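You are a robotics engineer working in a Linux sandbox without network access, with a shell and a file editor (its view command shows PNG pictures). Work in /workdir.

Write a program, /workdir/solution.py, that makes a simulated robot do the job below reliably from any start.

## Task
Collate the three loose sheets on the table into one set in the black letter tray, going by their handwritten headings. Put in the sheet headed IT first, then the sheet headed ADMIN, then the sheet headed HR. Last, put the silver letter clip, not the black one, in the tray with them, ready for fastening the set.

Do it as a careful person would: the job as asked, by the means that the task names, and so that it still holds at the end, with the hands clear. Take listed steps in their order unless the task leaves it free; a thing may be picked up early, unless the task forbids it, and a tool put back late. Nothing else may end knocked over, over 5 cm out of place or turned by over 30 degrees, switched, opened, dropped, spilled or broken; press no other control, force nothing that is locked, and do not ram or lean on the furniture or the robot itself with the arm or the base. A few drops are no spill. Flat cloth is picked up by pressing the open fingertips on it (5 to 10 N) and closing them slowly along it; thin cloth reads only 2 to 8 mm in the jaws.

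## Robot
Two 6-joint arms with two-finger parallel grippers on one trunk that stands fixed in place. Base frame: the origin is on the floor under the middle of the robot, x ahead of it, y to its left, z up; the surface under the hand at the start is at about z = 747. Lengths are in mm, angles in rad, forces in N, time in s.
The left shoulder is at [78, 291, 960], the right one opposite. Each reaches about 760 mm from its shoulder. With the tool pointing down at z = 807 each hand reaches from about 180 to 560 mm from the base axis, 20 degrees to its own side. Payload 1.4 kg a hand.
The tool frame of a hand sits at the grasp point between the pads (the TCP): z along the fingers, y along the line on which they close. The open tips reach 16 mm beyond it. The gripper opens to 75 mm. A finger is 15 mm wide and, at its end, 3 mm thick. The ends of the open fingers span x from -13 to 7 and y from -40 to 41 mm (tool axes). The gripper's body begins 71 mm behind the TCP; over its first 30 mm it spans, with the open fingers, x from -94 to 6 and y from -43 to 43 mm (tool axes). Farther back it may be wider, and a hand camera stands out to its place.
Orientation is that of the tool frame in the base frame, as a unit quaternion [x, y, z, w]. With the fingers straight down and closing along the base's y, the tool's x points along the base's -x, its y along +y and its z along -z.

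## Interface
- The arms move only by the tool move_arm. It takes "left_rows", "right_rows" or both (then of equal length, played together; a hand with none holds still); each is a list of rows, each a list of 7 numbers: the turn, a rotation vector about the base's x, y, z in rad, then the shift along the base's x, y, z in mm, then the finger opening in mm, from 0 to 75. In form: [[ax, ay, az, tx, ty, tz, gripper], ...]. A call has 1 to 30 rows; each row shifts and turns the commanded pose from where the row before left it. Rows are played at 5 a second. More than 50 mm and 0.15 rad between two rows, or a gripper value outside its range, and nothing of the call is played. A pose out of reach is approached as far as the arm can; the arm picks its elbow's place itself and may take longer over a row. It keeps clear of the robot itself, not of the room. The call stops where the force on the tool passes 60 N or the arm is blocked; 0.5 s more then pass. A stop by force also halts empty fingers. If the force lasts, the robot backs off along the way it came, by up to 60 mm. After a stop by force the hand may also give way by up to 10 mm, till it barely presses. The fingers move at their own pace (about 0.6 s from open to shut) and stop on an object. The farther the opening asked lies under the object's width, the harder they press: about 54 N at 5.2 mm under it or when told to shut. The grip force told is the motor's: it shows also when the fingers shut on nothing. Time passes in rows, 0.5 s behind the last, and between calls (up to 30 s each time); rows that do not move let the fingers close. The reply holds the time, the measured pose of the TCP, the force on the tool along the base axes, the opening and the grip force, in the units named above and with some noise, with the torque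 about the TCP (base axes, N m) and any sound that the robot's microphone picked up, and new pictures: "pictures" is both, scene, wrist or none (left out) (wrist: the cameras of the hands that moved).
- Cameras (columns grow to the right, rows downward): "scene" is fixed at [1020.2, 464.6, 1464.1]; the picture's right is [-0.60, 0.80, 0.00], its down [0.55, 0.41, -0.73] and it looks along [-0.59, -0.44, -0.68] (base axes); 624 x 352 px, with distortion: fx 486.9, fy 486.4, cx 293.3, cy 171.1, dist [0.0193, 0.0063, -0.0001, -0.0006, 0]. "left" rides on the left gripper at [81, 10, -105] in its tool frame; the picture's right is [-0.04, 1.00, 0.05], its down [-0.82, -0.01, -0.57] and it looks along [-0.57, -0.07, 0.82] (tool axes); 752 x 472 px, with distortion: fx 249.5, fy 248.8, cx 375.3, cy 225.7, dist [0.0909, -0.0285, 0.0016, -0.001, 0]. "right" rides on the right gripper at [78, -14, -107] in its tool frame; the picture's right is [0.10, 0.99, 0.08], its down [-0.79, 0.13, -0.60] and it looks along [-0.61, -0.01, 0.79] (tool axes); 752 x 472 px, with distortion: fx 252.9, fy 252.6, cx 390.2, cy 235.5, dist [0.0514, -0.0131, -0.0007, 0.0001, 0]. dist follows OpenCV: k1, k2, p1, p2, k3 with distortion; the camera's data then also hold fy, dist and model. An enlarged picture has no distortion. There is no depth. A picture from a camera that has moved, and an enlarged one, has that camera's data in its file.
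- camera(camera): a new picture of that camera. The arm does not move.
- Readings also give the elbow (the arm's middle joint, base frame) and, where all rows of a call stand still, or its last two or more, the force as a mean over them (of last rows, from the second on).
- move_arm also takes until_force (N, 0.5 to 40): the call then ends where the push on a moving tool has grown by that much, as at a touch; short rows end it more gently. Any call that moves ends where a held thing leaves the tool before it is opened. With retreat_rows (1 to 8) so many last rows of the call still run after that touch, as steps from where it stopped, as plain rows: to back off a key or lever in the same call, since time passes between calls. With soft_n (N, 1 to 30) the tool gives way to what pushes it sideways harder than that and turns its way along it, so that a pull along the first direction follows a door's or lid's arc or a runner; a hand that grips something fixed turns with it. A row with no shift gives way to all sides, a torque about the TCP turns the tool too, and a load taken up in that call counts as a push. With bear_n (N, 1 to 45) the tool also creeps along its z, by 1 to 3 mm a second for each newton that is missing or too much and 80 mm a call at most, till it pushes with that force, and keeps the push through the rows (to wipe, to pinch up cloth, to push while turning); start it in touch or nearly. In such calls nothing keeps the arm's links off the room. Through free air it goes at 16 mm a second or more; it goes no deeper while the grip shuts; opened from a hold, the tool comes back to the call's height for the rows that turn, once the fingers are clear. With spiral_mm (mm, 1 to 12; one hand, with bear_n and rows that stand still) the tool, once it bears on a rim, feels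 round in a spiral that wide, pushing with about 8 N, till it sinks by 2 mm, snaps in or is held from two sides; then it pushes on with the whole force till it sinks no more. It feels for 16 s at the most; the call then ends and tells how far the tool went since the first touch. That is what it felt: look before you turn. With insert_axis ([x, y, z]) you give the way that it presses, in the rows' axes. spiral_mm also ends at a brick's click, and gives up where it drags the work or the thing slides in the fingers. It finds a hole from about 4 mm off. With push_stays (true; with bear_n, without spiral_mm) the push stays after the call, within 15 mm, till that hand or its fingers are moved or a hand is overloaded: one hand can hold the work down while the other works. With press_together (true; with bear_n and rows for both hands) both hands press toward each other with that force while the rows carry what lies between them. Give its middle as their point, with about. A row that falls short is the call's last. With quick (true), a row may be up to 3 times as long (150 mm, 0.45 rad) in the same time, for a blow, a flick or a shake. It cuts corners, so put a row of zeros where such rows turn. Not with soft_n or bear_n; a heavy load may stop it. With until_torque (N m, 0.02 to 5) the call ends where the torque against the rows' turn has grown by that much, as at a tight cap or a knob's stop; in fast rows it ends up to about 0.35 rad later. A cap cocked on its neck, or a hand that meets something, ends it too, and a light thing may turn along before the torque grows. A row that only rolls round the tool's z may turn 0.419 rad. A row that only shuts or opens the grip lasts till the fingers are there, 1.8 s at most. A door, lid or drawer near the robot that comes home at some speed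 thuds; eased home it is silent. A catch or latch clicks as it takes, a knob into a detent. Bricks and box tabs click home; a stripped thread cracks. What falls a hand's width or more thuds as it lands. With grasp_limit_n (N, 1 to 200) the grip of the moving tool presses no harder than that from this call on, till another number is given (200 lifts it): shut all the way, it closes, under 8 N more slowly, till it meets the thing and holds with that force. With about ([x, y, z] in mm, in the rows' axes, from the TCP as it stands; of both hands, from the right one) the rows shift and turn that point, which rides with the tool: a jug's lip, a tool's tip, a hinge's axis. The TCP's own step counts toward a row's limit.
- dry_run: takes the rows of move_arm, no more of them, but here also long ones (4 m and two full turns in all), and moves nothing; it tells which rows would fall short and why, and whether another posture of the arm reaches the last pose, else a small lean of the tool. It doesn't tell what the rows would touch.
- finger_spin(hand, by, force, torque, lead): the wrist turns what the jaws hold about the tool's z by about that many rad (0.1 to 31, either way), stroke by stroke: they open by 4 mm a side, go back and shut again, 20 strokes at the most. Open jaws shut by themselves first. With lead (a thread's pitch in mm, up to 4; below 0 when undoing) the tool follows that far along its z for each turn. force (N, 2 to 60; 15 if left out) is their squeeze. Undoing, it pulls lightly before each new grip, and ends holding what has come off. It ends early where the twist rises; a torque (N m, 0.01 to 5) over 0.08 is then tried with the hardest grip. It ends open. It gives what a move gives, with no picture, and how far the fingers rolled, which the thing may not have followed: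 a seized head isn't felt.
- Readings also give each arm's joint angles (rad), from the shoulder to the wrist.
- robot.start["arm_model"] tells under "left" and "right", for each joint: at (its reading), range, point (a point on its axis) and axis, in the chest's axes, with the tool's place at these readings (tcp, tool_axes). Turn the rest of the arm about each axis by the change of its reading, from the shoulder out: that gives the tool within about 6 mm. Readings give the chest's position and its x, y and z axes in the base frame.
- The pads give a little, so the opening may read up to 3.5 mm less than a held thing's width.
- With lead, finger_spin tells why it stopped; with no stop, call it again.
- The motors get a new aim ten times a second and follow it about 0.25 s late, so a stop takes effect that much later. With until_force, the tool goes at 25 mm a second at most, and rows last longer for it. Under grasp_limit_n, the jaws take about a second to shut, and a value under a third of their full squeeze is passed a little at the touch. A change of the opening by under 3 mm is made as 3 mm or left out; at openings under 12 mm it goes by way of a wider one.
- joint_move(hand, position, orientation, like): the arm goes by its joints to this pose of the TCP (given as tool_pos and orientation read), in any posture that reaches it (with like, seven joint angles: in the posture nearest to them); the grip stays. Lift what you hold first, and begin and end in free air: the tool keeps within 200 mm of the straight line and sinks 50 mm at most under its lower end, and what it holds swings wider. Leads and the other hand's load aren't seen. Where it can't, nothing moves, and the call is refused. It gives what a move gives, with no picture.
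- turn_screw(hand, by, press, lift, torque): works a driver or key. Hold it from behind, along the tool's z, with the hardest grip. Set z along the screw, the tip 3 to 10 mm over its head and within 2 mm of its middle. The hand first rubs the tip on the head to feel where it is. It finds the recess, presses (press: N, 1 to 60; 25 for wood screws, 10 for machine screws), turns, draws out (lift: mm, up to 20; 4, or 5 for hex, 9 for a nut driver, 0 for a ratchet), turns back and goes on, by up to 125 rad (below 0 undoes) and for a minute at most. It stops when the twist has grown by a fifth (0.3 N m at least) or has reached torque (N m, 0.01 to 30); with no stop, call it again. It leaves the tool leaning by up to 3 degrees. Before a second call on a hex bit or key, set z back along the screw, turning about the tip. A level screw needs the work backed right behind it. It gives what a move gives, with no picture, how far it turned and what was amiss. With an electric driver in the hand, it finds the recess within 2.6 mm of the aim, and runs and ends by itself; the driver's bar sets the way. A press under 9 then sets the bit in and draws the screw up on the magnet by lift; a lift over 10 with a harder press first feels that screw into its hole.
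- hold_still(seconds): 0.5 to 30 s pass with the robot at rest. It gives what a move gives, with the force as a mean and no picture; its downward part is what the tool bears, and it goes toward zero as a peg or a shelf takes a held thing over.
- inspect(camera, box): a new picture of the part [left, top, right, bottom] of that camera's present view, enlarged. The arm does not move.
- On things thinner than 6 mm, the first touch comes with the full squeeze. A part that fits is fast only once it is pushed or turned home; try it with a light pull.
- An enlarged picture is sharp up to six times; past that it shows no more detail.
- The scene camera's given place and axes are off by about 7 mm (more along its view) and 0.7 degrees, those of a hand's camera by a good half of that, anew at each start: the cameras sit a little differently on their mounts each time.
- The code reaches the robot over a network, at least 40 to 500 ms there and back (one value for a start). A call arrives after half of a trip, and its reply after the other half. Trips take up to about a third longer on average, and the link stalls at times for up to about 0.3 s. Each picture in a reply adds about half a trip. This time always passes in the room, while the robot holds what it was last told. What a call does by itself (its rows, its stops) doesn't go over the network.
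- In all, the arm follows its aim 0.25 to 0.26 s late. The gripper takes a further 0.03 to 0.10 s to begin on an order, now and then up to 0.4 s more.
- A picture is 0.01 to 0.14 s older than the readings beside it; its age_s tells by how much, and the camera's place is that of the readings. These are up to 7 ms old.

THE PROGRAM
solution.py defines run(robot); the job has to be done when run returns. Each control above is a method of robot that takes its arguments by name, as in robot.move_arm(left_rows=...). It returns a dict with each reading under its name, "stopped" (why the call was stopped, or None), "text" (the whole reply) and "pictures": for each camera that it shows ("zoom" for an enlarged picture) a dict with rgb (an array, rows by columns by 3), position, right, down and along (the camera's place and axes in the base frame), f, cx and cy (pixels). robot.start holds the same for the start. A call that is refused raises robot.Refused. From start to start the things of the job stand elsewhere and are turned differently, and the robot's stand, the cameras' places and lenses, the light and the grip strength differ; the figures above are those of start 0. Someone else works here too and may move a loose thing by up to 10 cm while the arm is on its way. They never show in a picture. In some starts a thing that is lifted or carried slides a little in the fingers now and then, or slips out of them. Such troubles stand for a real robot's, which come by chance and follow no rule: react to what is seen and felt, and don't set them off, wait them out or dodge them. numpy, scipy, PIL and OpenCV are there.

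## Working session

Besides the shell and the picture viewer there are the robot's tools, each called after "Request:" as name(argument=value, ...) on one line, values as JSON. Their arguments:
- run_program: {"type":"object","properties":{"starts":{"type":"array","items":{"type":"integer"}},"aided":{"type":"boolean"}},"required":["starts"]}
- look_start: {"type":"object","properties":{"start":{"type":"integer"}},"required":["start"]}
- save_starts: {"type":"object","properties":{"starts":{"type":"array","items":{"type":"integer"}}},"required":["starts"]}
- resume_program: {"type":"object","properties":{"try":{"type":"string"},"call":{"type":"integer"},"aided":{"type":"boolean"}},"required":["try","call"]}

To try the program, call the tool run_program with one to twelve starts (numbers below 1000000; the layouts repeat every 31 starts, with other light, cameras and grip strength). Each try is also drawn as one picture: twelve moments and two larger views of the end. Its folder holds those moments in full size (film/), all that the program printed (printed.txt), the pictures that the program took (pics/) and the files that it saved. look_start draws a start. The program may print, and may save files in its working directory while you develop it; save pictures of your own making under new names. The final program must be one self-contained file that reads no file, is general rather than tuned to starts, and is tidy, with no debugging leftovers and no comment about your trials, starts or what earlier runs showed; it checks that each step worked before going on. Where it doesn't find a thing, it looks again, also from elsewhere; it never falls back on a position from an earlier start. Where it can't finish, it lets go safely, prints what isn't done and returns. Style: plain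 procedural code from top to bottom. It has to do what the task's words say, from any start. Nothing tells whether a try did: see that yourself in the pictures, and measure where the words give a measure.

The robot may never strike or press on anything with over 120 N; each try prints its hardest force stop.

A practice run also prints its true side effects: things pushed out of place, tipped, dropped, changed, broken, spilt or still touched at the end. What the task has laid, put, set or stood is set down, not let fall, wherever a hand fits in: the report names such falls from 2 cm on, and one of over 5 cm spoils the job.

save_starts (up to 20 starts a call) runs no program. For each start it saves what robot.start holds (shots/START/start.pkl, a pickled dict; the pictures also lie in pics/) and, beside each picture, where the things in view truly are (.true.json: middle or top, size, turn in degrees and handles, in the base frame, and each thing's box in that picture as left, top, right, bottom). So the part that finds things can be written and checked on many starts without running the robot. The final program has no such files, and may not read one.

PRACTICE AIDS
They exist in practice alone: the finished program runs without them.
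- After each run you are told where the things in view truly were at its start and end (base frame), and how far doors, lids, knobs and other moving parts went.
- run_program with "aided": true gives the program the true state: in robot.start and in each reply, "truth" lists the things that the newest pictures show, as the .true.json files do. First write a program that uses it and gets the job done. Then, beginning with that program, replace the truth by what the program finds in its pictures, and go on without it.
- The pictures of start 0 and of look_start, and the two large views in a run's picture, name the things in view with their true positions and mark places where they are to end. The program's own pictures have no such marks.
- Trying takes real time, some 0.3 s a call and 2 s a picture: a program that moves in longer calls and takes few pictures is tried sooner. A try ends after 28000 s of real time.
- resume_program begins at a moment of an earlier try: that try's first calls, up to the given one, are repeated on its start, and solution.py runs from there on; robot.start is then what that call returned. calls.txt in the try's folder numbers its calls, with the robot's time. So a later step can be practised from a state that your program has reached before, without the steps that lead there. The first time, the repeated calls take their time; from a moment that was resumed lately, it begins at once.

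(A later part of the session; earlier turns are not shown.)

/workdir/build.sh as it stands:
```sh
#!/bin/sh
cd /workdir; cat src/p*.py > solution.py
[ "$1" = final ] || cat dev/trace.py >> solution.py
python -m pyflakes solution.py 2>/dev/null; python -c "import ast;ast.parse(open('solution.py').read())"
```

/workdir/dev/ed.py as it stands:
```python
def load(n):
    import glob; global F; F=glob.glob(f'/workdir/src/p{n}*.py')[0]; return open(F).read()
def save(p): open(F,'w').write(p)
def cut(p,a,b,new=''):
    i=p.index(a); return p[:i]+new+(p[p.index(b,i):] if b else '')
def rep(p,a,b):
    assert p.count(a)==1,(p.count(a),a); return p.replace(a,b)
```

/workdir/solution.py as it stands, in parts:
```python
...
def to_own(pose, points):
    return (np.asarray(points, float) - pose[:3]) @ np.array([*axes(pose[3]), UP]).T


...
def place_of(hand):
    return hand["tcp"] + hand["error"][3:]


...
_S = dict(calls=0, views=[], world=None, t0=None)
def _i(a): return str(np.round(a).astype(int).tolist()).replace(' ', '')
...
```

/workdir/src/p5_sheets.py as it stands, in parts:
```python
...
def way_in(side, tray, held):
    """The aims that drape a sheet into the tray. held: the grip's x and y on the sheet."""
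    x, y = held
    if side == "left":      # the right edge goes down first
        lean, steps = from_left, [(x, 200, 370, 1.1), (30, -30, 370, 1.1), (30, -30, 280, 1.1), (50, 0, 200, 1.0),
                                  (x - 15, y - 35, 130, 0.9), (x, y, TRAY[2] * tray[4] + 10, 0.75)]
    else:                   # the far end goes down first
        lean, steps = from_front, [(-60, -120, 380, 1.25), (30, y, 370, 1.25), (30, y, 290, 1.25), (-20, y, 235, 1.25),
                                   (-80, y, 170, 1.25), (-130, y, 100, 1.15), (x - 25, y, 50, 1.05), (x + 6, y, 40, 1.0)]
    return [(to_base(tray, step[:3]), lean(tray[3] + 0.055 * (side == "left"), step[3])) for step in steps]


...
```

```bash
cd /workdir && python - <<'E'
import sys; sys.path.insert(0,'dev')
from ed import *
p=load(5)
p=rep(p,'(-20, y, 235, 1.25)','(-15, y, 235, 1.25)')
p=rep(p,'(-80, y, 170, 1.25), (-130, y, 100, 1.15), (x - 25, y, 50, 1.05)','(-68, y, 170, 1.25), (-115, y, 100, 1.15), (x - 10, y, 50, 1.05)')
save(p)
E
./build.sh; grep -E "^## clips|Setback|TRUE (draw|take_clip)|take_clip/grip" runs/045_start355/log.txt | sed -E 's/\[\[.*\]\]1.0//' | cut -c1-130
```

```text
## clips find_clip v11 clip(546,373,752 -91.3) fit0.61 shine0.33 hand [7,-208,251]
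## clips find_clip v59 clip(547,376,752 -92.0) fit0.61 shine0.34 hand [-4,-213,254]
## clips clip_near v60 clip(550,377,752 -89.1) fit0.64 shine0.58 hand [-5,1,129]
## clips clip_near v61 clip(539,367,752 -89.9) fit0.63 shine0.53 hand [-12,4,63]
Setback: the clip is no longer where it was seen
## clips find_clip v66 clip(508,318,752 -88.3) fit0.55 shine0.30 hand [-71,-174,256]
## clips clip_near v67 clip(509,319,752 -86.0) fit0.62 shine0.68 hand [-8,10,130]
## clips clip_near v68 clip(508,322,752 -84.6) fit0.60 shine0.67 hand [-2,13,63]
## TRUE draw_clip_nearer [501,84,753] 42  ([496.0, 342.0, 761.0], -81.0)
## clips find_clip v72 clip(494,333,752 -85.0) fit0.57 shine0.31 hand [-62,-154,255]
## clips clip_near v73 clip(501,326,752 -82.0) fit0.73 shine1.34 hand [-14,-5,132]
## clips clip_near v74 clip(500,330,752 -81.9) fit0.69 shine1.06 hand [-3,1,75]
## clips clip_near v75 clip(500,334,752 -81.4) fit0.73 shine0.65 hand [-1,0,40]
## clips clip_near v76 clip(500,334,752 -80.7) fit0.72 shine0.59 hand [-6,0,39]
   297 add_clip/take_clip/grip l [0,0,0] -> [510.9 355.3 782.6] F [1,1,6] w 0.0  
Setback: the clip is not in the fingers
## clips find_clip v81 clip(536,320,752 -107.8) fit0.53 shine0.53 hand [5,-212,257]
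## clips clip_near v82 clip(539,319,752 -109.7) fit0.59 shine0.68 hand [-16,4,129]
## clips clip_near v83 clip(538,319,752 -110.4) fit0.66 shine0.62 hand [-11,11,62]
## TRUE draw_clip_nearer [482,74,753] 47  ([518.0, 333.0, 761.0], 247.0)
## clips find_clip v87 clip(516,324,752 -113.3) fit0.55 shine0.56 hand [21,-191,255]
## clips clip_near v88 clip(518,323,752 -113.9) fit0.59 shine0.68 hand [-16,3,128]
## clips clip_near v89 clip(516,325,752 -113.0) fit0.66 shine0.60 hand [-12,13,65]
## TRUE draw_clip_nearer [482,74,753] 47  ([507.0, 327.0, 761.0], 245.0)
## clips find_clip v93 clip(505,318,752 -115.3) fit0.55 shine0.56 hand [15,-180,258]
## clips clip_near v94 clip(505,320,752 -118.7) fit0.60 shine0.67 hand [-14,8,130]
## clips clip_near v95 clip(504,321,752 -114.5) fit0.66 shine0.59 hand [-10,13,62]
## TRUE draw_clip_nearer [482,74,753] 47  ([458.0, 349.0, 761.0], 239.0)
## clips find_clip v99 clip(458,342,752 -123.2) fit0.55 shine0.59 hand [34,-124,258]
## clips clip_near v100 clip(454,338,752 -122.0) fit0.62 shine0.62 hand [-13,1,131]
## clips clip_near v101 clip(453,338,752 -124.0) fit0.64 shine0.54 hand [-7,1,75]
## clips clip_near v102 clip(452,340,752 -120.8) fit0.62 shine0.44 hand [-5,3,41]
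   408 add_clip/take_clip/grip l [0,0,0] -> [455.4 350.  770.2] F [-3,-2,2] w 49.0  
## TRUE take_clip [482,74,753] 47  ([458.0, 349.0, 761.0], 239.0)
## clips find_clip v106 clip(446,52,752 -161.7) fit0.46 shine0.38 hand [0,-345,260]
```

Request:
run_program(starts=[128,68,354,337,1023,74], aided=true)

```text
start 128: the program ran to its end; ended at 456 s after 263 calls; force stops 0; side effects: none; picture: runs/046_start128/film.png
truly, at the start (base frame, mm): document middle [268.0, 273.0, 761.0], its own corners [[87.0, 287.0, 762.0], [194.0, 107.0, 762.0], [450.0, 259.0, 760.0], [342.0, 439.0, 766.0]], 100% lying open; tray top [485.0, 110.0, 764.0], turned -43.0 degrees; document middle [694.0, -61.0, 761.0], its own corners [[543.0, -162.0, 762.0], [739.0, -237.0, 760.0], [845.0, 40.0, 761.0], [649.0, 115.0, 764.0]], 100% lying open; document middle [751.0, -17.0, 760.0], its own corners [[586.0, -95.0, 760.0], [769.0, -198.0, 762.0], [915.0, 61.0, 763.0], [732.0, 164.0, 764.0]], 100% lying open; letter clip middle [571.0, 375.0, 768.0], turned -116.0 degrees; letter tray middle [485.0, 110.0, 791.0], turned -43.0 degrees; silver clip jaw middle [565.0, 378.0, 773.0], turned to -0.0 degrees (shut 0.0, open 30.0)
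truly, at the end (base frame, mm): document middle [488.0, 116.0, 764.0], its own corners [[308.0, 88.0, 765.0], [455.0, -62.0, 766.0], [668.0, 145.0, 764.0], [521.0, 295.0, 766.0]], 100% lying open; tray top [485.0, 109.0, 764.0], turned -43.0 degrees; document middle [478.0, 98.0, 766.0], its own corners [[304.0, 62.0, 781.0], [455.0, -82.0, 774.0], [655.0, 136.0, 764.0], [501.0, 278.0, 771.0]], 100% lying open; document middle [483.0, 107.0, 767.0], its own corners [[305.0, 71.0, 776.0], [458.0, -72.0, 776.0], [661.0, 144.0, 767.0], [508.0, 287.0, 775.0]], 100% lying open; letter clip middle [450.0, 103.0, 773.0], turned -153.0 degrees; silver clip jaw middle [446.0, 109.0, 778.0], turned to -0.0 degrees (shut 0.0, open 30.0); letter tray middle [485.0, 109.0, 791.0], turned -43.0 degrees
truly, parts that move: silver clip jaw turns from 0 (shut) to 30 (open) degrees: -0 at the start, -0 to -0 on the way, -0 at the end; punch lever turns from 0 (shut) to 30 (open) degrees: -0 at the start, -0 to -0 on the way, -0 at the end; clear key slides from 0 (shut) to 2 (open) mm: -0 at the start, -0 to -0 on the way, -0 at the end; one key slides from 0 (shut) to 2 (open) mm: -0 at the start, -0 to -0 on the way, -0 at the end

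start 68: the program ran to its end; ended at 516 s after 277 calls; force stops 0; side effects: none; picture: runs/046_start68/film.png
truly, at the start (base frame, mm): document middle [279.0, 277.0, 756.0], its own corners [[97.0, 282.0, 757.0], [213.0, 107.0, 758.0], [461.0, 271.0, 756.0], [345.0, 446.0, 761.0]], 100% lying open; tray top [504.0, 124.0, 759.0], turned -41.0 degrees; document middle [722.0, -37.0, 756.0], its own corners [[575.0, -144.0, 757.0], [774.0, -211.0, 756.0], [868.0, 70.0, 756.0], [669.0, 137.0, 760.0]], 100% lying open; document middle [775.0, 10.0, 756.0], its own corners [[614.0, -76.0, 756.0], [802.0, -170.0, 757.0], [935.0, 96.0, 759.0], [747.0, 190.0, 759.0]], 100% lying open; letter clip middle [471.0, 417.0, 763.0], turned 67.0 degrees; letter tray middle [504.0, 124.0, 787.0], turned -41.0 degrees; silver clip jaw middle [477.0, 414.0, 768.0], turned to -0.0 degrees (shut 0.0, open 30.0)
truly, at the end (base frame, mm): document middle [497.0, 120.0, 760.0], its own corners [[320.0, 79.0, 761.0], [477.0, -61.0, 759.0], [674.0, 162.0, 759.0], [517.0, 301.0, 765.0]], 100% lying open; tray top [504.0, 124.0, 759.0], turned -41.0 degrees; document middle [501.0, 116.0, 760.0], its own corners [[324.0, 73.0, 761.0], [483.0, -65.0, 760.0], [677.0, 160.0, 760.0], [518.0, 297.0, 764.0]], 100% lying open; document middle [501.0, 121.0, 761.0], its own corners [[325.0, 76.0, 762.0], [484.0, -60.0, 762.0], [678.0, 165.0, 762.0], [518.0, 301.0, 768.0]], 100% lying open; letter clip middle [458.0, 112.0, 768.0], turned 24.0 degrees; silver clip jaw middle [461.0, 106.0, 773.0], turned to -0.0 degrees (shut 0.0, open 30.0); letter tray middle [504.0, 124.0, 787.0], turned -41.0 degrees
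truly, parts that move: silver clip jaw turns from 0 (shut) to 30 (open) degrees: -0 at the start, -0 to 1.3 on the way, -0 at the end; punch lever turns from 0 (shut) to 30 (open) degrees: -0 at the start, -0 to -0 on the way, -0 at the end; clear key slides from 0 (shut) to 2 (open) mm: -0 at the start, -0 to -0 on the way, -0 at the end

start 354: the program ran to its end; ended at 526 s after 313 calls; force stops 0; side effects: none; picture: runs/046_start354/film.png
truly, at the start (base frame, mm): document middle [290.0, 302.0, 754.0], its own corners [[109.0, 319.0, 756.0], [213.0, 137.0, 756.0], [471.0, 284.0, 754.0], [367.0, 466.0, 760.0]], 100% lying open; tray top [504.0, 134.0, 758.0], turned -44.0 degrees; document middle [711.0, -40.0, 755.0], its own corners [[557.0, -137.0, 755.0], [751.0, -218.0, 754.0], [866.0, 56.0, 755.0], [672.0, 137.0, 754.0]], 100% lying open; document middle [767.0, 3.0, 754.0], its own corners [[602.0, -72.0, 754.0], [783.0, -178.0, 756.0], [933.0, 79.0, 757.0], [752.0, 184.0, 758.0]], 100% lying open; letter clip middle [536.0, 541.0, 762.0], turned 164.0 degrees; letter tray middle [504.0, 134.0, 784.0], turned -44.0 degrees
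truly, at the end (base frame, mm): document middle [511.0, 128.0, 758.0], its own corners [[332.0, 95.0, 760.0], [483.0, -51.0, 760.0], [689.0, 162.0, 758.0], [538.0, 307.0, 770.0]], 100% lying open; tray top [505.0, 130.0, 758.0], turned -44.0 degrees; document middle [505.0, 121.0, 760.0], its own corners [[326.0, 89.0, 761.0], [476.0, -56.0, 772.0], [684.0, 153.0, 759.0], [535.0, 300.0, 769.0]], 100% lying open; document middle [493.0, 117.0, 763.0], its own corners [[326.0, 89.0, 795.0], [471.0, -51.0, 800.0], [671.0, 151.0, 761.0], [520.0, 296.0, 771.0]], 100% lying open; letter clip middle [459.0, 126.0, 766.0], turned 110.0 degrees; silver clip jaw middle [466.0, 128.0, 771.0], turned to -0.0 degrees (shut 0.0, open 30.0); letter tray middle [505.0, 130.0, 784.0], turned -44.0 degrees
truly, parts that move: silver clip jaw turns from 0 (shut) to 30 (open) degrees: -0 at the start, -0 to -0 on the way, -0 at the end; punch pins slides from 0 (shut) to 8 (open) mm: -0 at the start, -0 to -0 on the way, -0 at the end; punch lever turns from 0 (shut) to 30 (open) degrees: -0 at the start, -0 to -0 on the way, -0 at the end; clear key slides from 0 (shut) to 2 (open) mm: -0 at the start, -0 to -0 on the way, -0 at the end; one key slides from 0 (shut) to 2 (open) mm: -0 at the start, -0 to -0 on the way, -0 at the end; zero key slides from 0 (shut) to 2 (open) mm: -0 at the start, -0 to -0 on the way, -0 at the end; four key slides from 0 (shut) to 2 (open) mm: -0 at the start, -0 to -0 on the way, -0 at the end

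start 337: the program ran to its end; ended at 602 s after 297 calls; force stops 0; side effects: none; picture: runs/046_start337/film.png
truly, at the start (base frame, mm): document middle [253.0, 282.0, 758.0], its own corners [[72.0, 280.0, 759.0], [195.0, 110.0, 760.0], [435.0, 284.0, 757.0], [312.0, 454.0, 763.0]], 100% lying open; tray top [484.0, 138.0, 761.0], turned -38.0 degrees; document middle [708.0, -13.0, 758.0], its own corners [[566.0, -126.0, 759.0], [768.0, -184.0, 757.0], [850.0, 101.0, 758.0], [648.0, 159.0, 761.0]], 100% lying open; document middle [760.0, 36.0, 757.0], its own corners [[603.0, -56.0, 757.0], [795.0, -142.0, 759.0], [916.0, 128.0, 760.0], [725.0, 215.0, 761.0]], 100% lying open; letter clip middle [481.0, 433.0, 765.0], turned -6.0 degrees; letter tray middle [484.0, 138.0, 790.0], turned -38.0 degrees; silver clip jaw middle [481.0, 426.0, 770.0], turned to -0.0 degrees (shut 0.0, open 30.0)
truly, at the end (base frame, mm): document middle [509.0, 138.0, 762.0], its own corners [[336.0, 82.0, 762.0], [504.0, -43.0, 761.0], [681.0, 195.0, 761.0], [512.0, 318.0, 776.0]], 100% lying open; tray top [492.0, 124.0, 761.0], turned -37.0 degrees; document middle [482.0, 101.0, 763.0], its own corners [[310.0, 43.0, 770.0], [481.0, -79.0, 776.0], [654.0, 159.0, 762.0], [484.0, 283.0, 765.0]], 100% lying open; document middle [496.0, 117.0, 763.0], its own corners [[322.0, 64.0, 766.0], [489.0, -64.0, 771.0], [670.0, 171.0, 764.0], [504.0, 298.0, 771.0]], 100% lying open; letter clip middle [466.0, 135.0, 770.0], turned -56.0 degrees; silver clip jaw middle [460.0, 131.0, 775.0], turned to -0.0 degrees (shut 0.0, open 30.0); letter tray middle [492.0, 124.0, 790.0], turned -37.0 degrees
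truly, parts that move: silver clip jaw turns from 0 (shut) to 30 (open) degrees: -0 at the start, -0 to 9.2 on the way, -0 at the end; punch lever turns from 0 (shut) to 30 (open) degrees: -0 at the start, -0 to -0 on the way, -0 at the end; clear key slides from 0 (shut) to 2 (open) mm: -0 at the start, -0 to -0 on the way, -0 at the end; one key slides from 0 (shut) to 2 (open) mm: -0 at the start, -0 to -0 on the way, -0 at the end

start 1023: the program ran to its end; ended at 474 s after 271 calls; force stops 0; side effects: none; picture: runs/046_start1023/film.png
truly, at the start (base frame, mm): document middle [304.0, 268.0, 748.0], its own corners [[125.0, 301.0, 749.0], [213.0, 110.0, 750.0], [483.0, 235.0, 747.0], [394.0, 425.0, 753.0]], 100% lying open; tray top [503.0, 83.0, 751.0], turned -49.0 degrees; document middle [695.0, -108.0, 748.0], its own corners [[533.0, -191.0, 749.0], [718.0, -288.0, 747.0], [857.0, -26.0, 748.0], [671.0, 72.0, 747.0]], 100% lying open; document middle [754.0, -70.0, 748.0], its own corners [[582.0, -131.0, 747.0], [754.0, -252.0, 749.0], [925.0, -9.0, 750.0], [754.0, 112.0, 751.0]], 100% lying open; letter clip middle [537.0, 353.0, 755.0], turned 109.0 degrees; letter tray middle [503.0, 83.0, 777.0], turned -49.0 degrees; silver clip jaw middle [544.0, 355.0, 760.0], turned to -0.0 degrees (shut 0.0, open 30.0)
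truly, at the end (base frame, mm): document middle [507.0, 84.0, 752.0], its own corners [[326.0, 73.0, 752.0], [458.0, -91.0, 754.0], [689.0, 97.0, 753.0], [555.0, 258.0, 765.0]], 100% lying open; tray top [503.0, 83.0, 751.0], turned -49.0 degrees; document middle [501.0, 76.0, 753.0], its own corners [[320.0, 61.0, 752.0], [456.0, -99.0, 762.0], [683.0, 91.0, 753.0], [547.0, 251.0, 764.0]], 100% lying open; document middle [503.0, 80.0, 754.0], its own corners [[322.0, 65.0, 753.0], [456.0, -95.0, 763.0], [684.0, 95.0, 756.0], [549.0, 255.0, 768.0]], 100% lying open; letter clip middle [462.0, 66.0, 760.0], turned 74.0 degrees; silver clip jaw middle [468.0, 64.0, 765.0], turned to -0.0 degrees (shut 0.0, open 30.0); letter tray middle [503.0, 83.0, 777.0], turned -49.0 degrees
truly, parts that move: silver clip jaw turns from 0 (shut) to 30 (open) degrees: -0 at the start, -0 to -0 on the way, -0 at the end; punch lever turns from 0 (shut) to 30 (open) degrees: -0 at the start, -0 to -0 on the way, -0 at the end; clear key slides from 0 (shut) to 2 (open) mm: -0 at the start, -0 to -0 on the way, -0 at the end; one key slides from 0 (shut) to 2 (open) mm: -0 at the start, -0 to -0 on the way, -0 at the end; zero key slides from 0 (shut) to 2 (open) mm: -0 at the start, -0 to -0 on the way, -0 at the end

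start 74: the program ran to its end; ended at 569 s after 299 calls; force stops 0; side effects: none; picture: runs/046_start74/film.png
truly, at the start (base frame, mm): document middle [256.0, 269.0, 754.0], its own corners [[75.0, 288.0, 755.0], [178.0, 105.0, 756.0], [437.0, 251.0, 759.0], [334.0, 433.0, 760.0]], 100% lying open; tray top [464.0, 99.0, 758.0], turned -45.0 degrees; document middle [671.0, -75.0, 754.0], its own corners [[519.0, -174.0, 755.0], [714.0, -251.0, 754.0], [823.0, 25.0, 754.0], [628.0, 102.0, 760.0]], 100% lying open; document middle [726.0, -34.0, 754.0], its own corners [[560.0, -108.0, 754.0], [741.0, -215.0, 755.0], [892.0, 41.0, 757.0], [712.0, 147.0, 757.0]], 100% lying open; letter clip middle [442.0, 461.0, 761.0], turned 106.0 degrees; letter tray middle [464.0, 99.0, 789.0], turned -45.0 degrees; silver clip jaw middle [449.0, 463.0, 766.0], turned to -0.0 degrees (shut 0.0, open 30.0)
truly, at the end (base frame, mm): document middle [457.0, 120.0, 758.0], its own corners [[283.0, 68.0, 760.0], [448.0, -61.0, 760.0], [631.0, 173.0, 758.0], [465.0, 301.0, 768.0]], 100% lying open; tray top [465.0, 106.0, 758.0], turned -42.0 degrees; document middle [456.0, 90.0, 760.0], its own corners [[279.0, 53.0, 772.0], [431.0, -89.0, 768.0], [634.0, 126.0, 758.0], [481.0, 270.0, 760.0]], 100% lying open; document middle [463.0, 100.0, 761.0], its own corners [[285.0, 63.0, 772.0], [439.0, -79.0, 775.0], [640.0, 138.0, 761.0], [487.0, 280.0, 764.0]], 100% lying open; letter clip middle [428.0, 106.0, 767.0], turned 51.0 degrees; silver clip jaw middle [433.0, 102.0, 772.0], turned to -0.0 degrees (shut 0.0, open 30.0); letter tray middle [465.0, 106.0, 789.0], turned -42.0 degrees
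truly, parts that move: silver clip jaw turns from 0 (shut) to 30 (open) degrees: -0 at the start, -0 to -0 on the way, -0 at the end; clear key slides from 0 (shut) to 2 (open) mm: -0 at the start, -0 to -0 on the way, -0 at the end; one key slides from 0 (shut) to 2 (open) mm: -0 at the start, -0 to -0 on the way, -0 at the end; zero key slides from 0 (shut) to 2 (open) mm: -0 at the start, -0 to -0 on the way, -0 at the end
```

```bash
cd /workdir; python dev/t_edge.py 046; grep -HE "^Setback|put_tray_back done" runs/046_*/log.txt | cut -c10-110; grep -E "rehearse r|TRUE file_sheet" runs/046_start354/log.txt | cut -c1-260; grep -h "world v" runs/046_start{354,128}/log.txt | cut -c1-150; grep -B9 -m1 "take_clip/grip" runs/045_start355/log.txt | cut -c1-130; grep -m1 "world v" runs/045_start355/log.txt | cut -c1-150; grep "find_clip l v" runs/045_start355/log.txt | head -4
```

```text
046_start1023 1 over 73 sheeterr 2 inset 24 h 14 rel [-121, 41] [-160, 70] end [[-152, 104, 6], [-155, -105, 21]]
046_start1023 2 over 63 sheeterr 1 inset 25 h 10 rel [-123, 40] [-163, 70] end [[-148, 105, 6], [-152, -104, 16]]
046_start128 1 over 73 sheeterr 1 inset 24 h 10 rel [-118, 35] [-155, 69] end [[-159, 100, 23], [-160, -108, 16]]
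046_start128 2 over 62 sheeterr 5 inset 26 h 9 rel [-115, 37] [-155, 66] end [[-151, 106, 16], [-152, -104, 16]]
046_start337 1 over 73 sheeterr 21 inset 44 h 9 rel [-119, 36] [-158, 62] end [[-174, 98, 13], [-169, -111, 21]]
046_start337 2 over 58 sheeterr 5 inset 29 h 9 rel [-120, 34] [-157, 66] end [[-150, 100, 9], [-152, -111, 14]]
046_start354 1 over 73 sheeterr 5 inset 27 h 10 rel [-121, 39] [-161, 66] end [[-152, 102, 6], [-155, -106, 17]]
046_start354 2 over 64 sheeterr 3 inset 26 h 11 rel [-123, 39] [-163, 66] end [[-152, 102, 39], [-154, -97, 45]]
046_start68 1 over 72 sheeterr 0 inset 23 h 14 rel [-117, 40] [-154, 70] end [[-155, 101, 7], [-154, -110, 5]]
046_start68 2 over 59 sheeterr 1 inset 26 h 14 rel [-116, 41] [-155, 70] end [[-152, 103, 6], [-151, -107, 7]]
046_start74 1 over 54 sheeterr 0 inset 22 h 11 rel [-122, 34] [-161, 64] end [[-156, 102, 20], [-160, -106, 16]]
046_start74 2 over 82 sheeterr 1 inset 24 h 6 rel [-125, 35] [-165, 65] end [[-145, 103, 18], [-147, -106, 23]]
start337/log.txt:Setback: the clip is no longer where it was seen
start354/log.txt:Setback: the clip is no longer where it was seen
start74/log.txt:## put_tray_back done
## TRUE file_sheet [504,134,754] 46 [[-150,103,5],[-154,-107,6],[143,-114,4],[145,96,21]]1.0 [[-158,-226,1],[-82,-422,0],[195,-315,1],[119,-119,0]]1.0 [[-80,-214,0],[-31,-417,2],[258,-347,3],[208,-144,4]]1.0 ([536.0, 541.0, 762.0], 254.0)
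## 70 rehearse r v24 v25 (-3.1 0.7 0.9|-2 -1 -5) 100/73 92/80 54/13 44/24
## TRUE file_sheet [504,134,754] 46 [[-144,102,5],[-146,-108,6],[151,-112,4],[152,98,18]]1.0 [[-152,102,6],[-155,-106,17],[140,-113,12],[145,95,17]]1.0 [[-80,-214,1],[-31,-417,2],[258,-347,3],[208,-144,4]]1.0 ([536.0, 541.0, 762.0], 254.0)
## 149 rehearse r v42 v43 (-3.4 0.7 1.0|-2 -1 -7) 88/81 92/63 93/28
## TRUE file_sheet [504,134,754] 46 [[-144,102,5],[-146,-108,6],[152,-111,4],[152,98,16]]1.0 [[-152,102,6],[-155,-107,14],[141,-113,5],[145,96,15]]1.0 [[-152,102,39],[-154,-97,45],[131,-106,8],[132,104,17]]1.0 ([536.0, 541.0, 762.0], 254.0)
## 5 world v1(0.0 -0.1 -0.3|0 -1 -1) v2(-1.3 -0.3 1.9|-2 -5 -8) v3(1.5 2.4 2.1|2 5 3) tray(502,138,757 45.8 s0.992)1.00 table(295,-48,757 45.6)0.93 sh
## 5 world v1(0.1 -0.4 -0.0|-3 -2 -1) v2(0.9 2.1 0.5|1 -3 -3) v3(-0.6 1.9 -0.8|2 5 -3) tray(489,111,760 46.7 s1.028)0.98 table(261,-58,760 46.5)0.80 s
   288 add_clip/take_clip/touch_down/nudge l [0,0,-3] -> [503.  351.4 781.8] F [1,2,6] w 75.1  
   289 add_clip/take_clip/touch_down/nudge l [0,0,-3] -> [503.1 351.8 781.7] F [3,0,7] w 75.1  
   290 add_clip/take_clip/touch_down/nudge l [0,0,-3] -> [503.2 352.  781.5] F [2,0,7] w 75.1  
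   291 add_clip/take_clip/touch_down/nudge l [0,0,-3] -> [503.1 352.8 780.5] F [1,0,8] w 75.1  
   292 add_clip/take_clip/touch_down/nudge l [0,0,-3] -> [503.3 352.6 780.2] F [0,0,9] w 74.9  
   293 add_clip/take_clip/touch_down/nudge l [0,0,-3] -> [503.8 353.3 779.4] F [-2,0,10] w 74.9  
   294 add_clip/take_clip/touch_down/nudge l [0,0,-3] -> [504.3 353.5 779. ] F [-1,2,12] w 74.9  
   295 add_clip/take_clip/touch_down/nudge l [0,0,10] -> [503.7 354.5 779.8] F [4,0,7] w 75.1  
   296 add_clip/take_clip/touch_down/press/nudge l [0,0,0] -> [503.7 353.8 779.6] F [1,1,8] w 75.1  
   297 add_clip/take_clip/grip l [0,0,0] -> [510.9 355.3 782.6] F [1,1,6] w 0.0  
## 5 world v1(-0.3 0.8 -0.2|2 1 7) v2(0.9 2.0 1.9|-2 -7 -1) v3(-1.4 -0.1 5.3|1 5 -6) tray(500,73,752 41.9 s1.149)0.64 table(283,-103,752 41.8)0.69 she
## 15 find_clip l v8 v9 (-0.6 2.2 2.0|-1 -14 -2) 48/57 46/0 70/42 50/33 27/11
## 229 find_clip l v56 v57 (-1.1 2.0 1.7|-1 -7 -4) 46/55 48/0
## 244 find_clip l v63 v64 (-1.0 2.0 1.8|-2 -6 -3) 47/52 52/0
## 271 find_clip l v69 v70 (-1.1 2.0 1.8|-1 -7 -5) 48/54 50/0
```

```bash
cd /workdir && cat > dev/trace_lay.py <<'E'
_play = play
def play(hand, rows, opening=None):
    r = _play(hand, rows, opening); N = [x.name for x in traceback.extract_stack() if x.name in _NAMES]
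    if hand['side'] == 'right' and 'file_sheet' in N and N[N.index('file_sheet'):][-2:][0] in ('move', 'nudge') and not {'take_at_edge', 'rehearse', 'find_headed', 'stand_aside', 'look_over'} & set(N) and 'T' in _S and abs(to_own(_S['T'], place_of(hand))[1]) < 60:
        T = _S['robot'].camera(camera='scene')['truth']
        print('LAY', _i(to_own(_S['T'], place_of(hand))), round(hand['width']), *[_i(to_own(_S['T'], d['own_corners'] + [d['centre']])[:, [0, 2]]) for d in T if d['name'] == 'document' and abs(to_own(_S['T'], d['centre'])[1]) < 80][-1:])
    return r
E
./build.sh; cat dev/trace_lay.py >> solution.py
```

```text
(no output)
```

Request:
run_program(starts=[354,128], aided=true)

```text
start 354: the program ran to its end; ended at 446 s after 285 calls; force stops 0; side effects: none; picture: runs/047_start354/film.png
truly, at the start (base frame, mm): document middle [290.0, 302.0, 754.0], its own corners [[109.0, 319.0, 756.0], [213.0, 137.0, 756.0], [471.0, 284.0, 754.0], [367.0, 466.0, 760.0]], 100% lying open; tray top [504.0, 134.0, 758.0], turned -44.0 degrees; document middle [711.0, -40.0, 755.0], its own corners [[557.0, -137.0, 755.0], [751.0, -218.0, 754.0], [866.0, 56.0, 755.0], [672.0, 137.0, 754.0]], 100% lying open; document middle [767.0, 3.0, 754.0], its own corners [[602.0, -72.0, 754.0], [783.0, -178.0, 756.0], [933.0, 79.0, 757.0], [752.0, 184.0, 758.0]], 100% lying open; letter clip middle [536.0, 541.0, 762.0], turned 164.0 degrees; letter tray middle [504.0, 134.0, 784.0], turned -44.0 degrees
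truly, at the end (base frame, mm): document middle [503.0, 134.0, 758.0], its own corners [[324.0, 103.0, 759.0], [472.0, -45.0, 758.0], [682.0, 165.0, 758.0], [533.0, 313.0, 761.0]], 100% lying open; tray top [504.0, 134.0, 758.0], turned -44.0 degrees; document middle [506.0, 128.0, 759.0], its own corners [[327.0, 98.0, 759.0], [475.0, -51.0, 758.0], [685.0, 159.0, 758.0], [537.0, 308.0, 760.0]], 100% lying open; document middle [506.0, 137.0, 759.0], its own corners [[328.0, 102.0, 760.0], [480.0, -43.0, 762.0], [685.0, 172.0, 761.0], [533.0, 317.0, 765.0]], 100% lying open; letter clip middle [467.0, 126.0, 766.0], turned 115.0 degrees; silver clip jaw middle [474.0, 129.0, 771.0], turned to -0.0 degrees (shut 0.0, open 30.0); letter tray middle [504.0, 134.0, 784.0], turned -44.0 degrees
truly, parts that move: silver clip jaw turns from 0 (shut) to 30 (open) degrees: -0 at the start, -0 to -0 on the way, -0 at the end; punch pins slides from 0 (shut) to 8 (open) mm: -0 at the start, -0 to -0 on the way, -0 at the end; punch lever turns from 0 (shut) to 30 (open) degrees: -0 at the start, -0 to -0 on the way, -0 at the end; clear key slides from 0 (shut) to 2 (open) mm: -0 at the start, -0 to -0 on the way, -0 at the end; one key slides from 0 (shut) to 2 (open) mm: -0 at the start, -0 to -0 on the way, -0 at the end; four key slides from 0 (shut) to 2 (open) mm: -0 at the start, -0 to -0 on the way, -0 at the end

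start 128: the program ran to its end; ended at 551 s after 348 calls; force stops 0; side effects: none; picture: runs/047_start128/film.png
truly, at the start (base frame, mm): document middle [268.0, 273.0, 761.0], its own corners [[87.0, 287.0, 762.0], [194.0, 107.0, 762.0], [450.0, 259.0, 760.0], [342.0, 439.0, 766.0]], 100% lying open; tray top [485.0, 110.0, 764.0], turned -43.0 degrees; document middle [694.0, -61.0, 761.0], its own corners [[543.0, -162.0, 762.0], [739.0, -237.0, 760.0], [845.0, 40.0, 761.0], [649.0, 115.0, 764.0]], 100% lying open; document middle [751.0, -17.0, 760.0], its own corners [[586.0, -95.0, 760.0], [769.0, -198.0, 762.0], [915.0, 61.0, 763.0], [732.0, 164.0, 764.0]], 100% lying open; letter clip middle [571.0, 375.0, 768.0], turned -116.0 degrees; letter tray middle [485.0, 110.0, 791.0], turned -43.0 degrees; silver clip jaw middle [565.0, 378.0, 773.0], turned to -0.0 degrees (shut 0.0, open 30.0)
truly, at the end (base frame, mm): document middle [485.0, 111.0, 765.0], its own corners [[307.0, 77.0, 766.0], [458.0, -69.0, 766.0], [664.0, 145.0, 764.0], [512.0, 289.0, 779.0]], 100% lying open; tray top [485.0, 109.0, 764.0], turned -43.0 degrees; document middle [472.0, 97.0, 766.0], its own corners [[302.0, 64.0, 790.0], [452.0, -78.0, 788.0], [650.0, 135.0, 764.0], [495.0, 277.0, 776.0]], 100% lying open; document middle [479.0, 112.0, 767.0], its own corners [[304.0, 74.0, 781.0], [458.0, -67.0, 778.0], [657.0, 152.0, 768.0], [501.0, 291.0, 781.0]], 100% lying open; letter clip middle [446.0, 102.0, 773.0], turned -164.0 degrees; silver clip jaw middle [444.0, 109.0, 778.0], turned to -0.0 degrees (shut 0.0, open 30.0); letter tray middle [485.0, 109.0, 791.0], turned -43.0 degrees
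truly, parts that move: silver clip jaw turns from 0 (shut) to 30 (open) degrees: -0 at the start, -0 to -0 on the way, -0 at the end; punch lever turns from 0 (shut) to 30 (open) degrees: -0 at the start, -0 to -0 on the way, -0 at the end
```

```bash
cd /workdir && cat build.sh && wc -l src/* && grep LAY runs/047_start{128,354}/log.txt
```

```text
#!/bin/sh
cd /workdir; cat src/p*.py > solution.py
[ "$1" = final ] || cat dev/trace.py >> solution.py
python -m pyflakes solution.py 2>/dev/null; python -c "import ast;ast.parse(open('solution.py').read())"
  220 src/p1_vision.py
  187 src/p2_find.py
  211 src/p3_arm.py
  133 src/p4_job.py
  230 src/p5_sheets.py
  205 src/p6_clip.py
 1186 total
runs/047_start128/log.txt:LAY [-128,3,60] 2 [[-167,77],[-167,78],[111,5],[111,15],[-32,25]]
runs/047_start128/log.txt:LAY [-117,0,42] 2 [[-158,55],[-157,58],[129,5],[127,17],[-18,17]]
runs/047_start128/log.txt:LAY [-116,0,38] 2 [[-155,54],[-156,54],[130,5],[130,17],[-16,15]]
runs/047_start128/log.txt:LAY [-118,1,35] 20 [[-158,44],[-159,42],[130,5],[129,17],[-17,12]]
runs/047_start128/log.txt:LAY [-156,0,65] 20 [[-159,30],[-160,32],[131,5],[130,17],[-18,7]]
runs/047_start128/log.txt:LAY [-160,-1,167] 20 [[-159,30],[-160,32],[131,5],[130,17],[-18,7]]
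runs/047_start128/log.txt:LAY [-123,4,57] 2 [[-144,66],[-141,67],[137,8],[138,20],[-7,19]]
runs/047_start128/log.txt:LAY [-115,0,40] 2 [[-138,45],[-137,45],[151,8],[149,21],[3,13]]
runs/047_start128/log.txt:LAY [-117,0,36] 20 [[-143,31],[-141,36],[151,8],[149,21],[2,10]]
runs/047_start128/log.txt:LAY [-156,0,66] 20 [[-146,15],[-145,17],[151,8],[149,21],[2,7]]
runs/047_start128/log.txt:LAY [-162,1,167] 20 [[-146,15],[-145,17],[151,8],[149,21],[2,7]]
runs/047_start354/log.txt:LAY [-130,10,66] 2 [[-150,63],[-159,68],[127,6],[131,7],[-16,21]]
runs/047_start354/log.txt:LAY [-120,9,43] 2 [[-145,36],[-150,46],[142,5],[145,7],[-4,12]]
runs/047_start354/log.txt:LAY [-118,8,44] 2 [[-142,36],[-147,47],[144,6],[147,7],[-2,13]]
runs/047_start354/log.txt:LAY [-120,8,40] 20 [[-144,34],[-148,31],[144,5],[148,8],[-2,9]]
runs/047_start354/log.txt:LAY [-161,6,66] 20 [[-149,5],[-153,5],[144,5],[148,8],[-2,5]]
runs/047_start354/log.txt:LAY [-163,6,175] 20 [[-149,5],[-153,5],[144,5],[148,8],[-2,5]]
runs/047_start354/log.txt:LAY [-130,8,63] 2 [[-143,68],[-145,66],[136,7],[136,11],[-10,18]]
runs/047_start354/log.txt:LAY [-121,6,41] 2 [[-137,43],[-138,41],[152,7],[150,11],[4,11]]
runs/047_start354/log.txt:LAY [-120,6,43] 2 [[-137,43],[-136,42],[153,7],[152,11],[5,11]]
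runs/047_start354/log.txt:LAY [-122,6,38] 20 [[-142,27],[-140,31],[153,7],[152,11],[4,9]]
runs/047_start354/log.txt:LAY [-161,6,66] 20 [[-145,6],[-144,8],[153,7],[151,11],[4,5]]
runs/047_start354/log.txt:LAY [-163,6,175] 20 [[-145,6],[-144,8],[153,7],[151,11],[4,5]]
```

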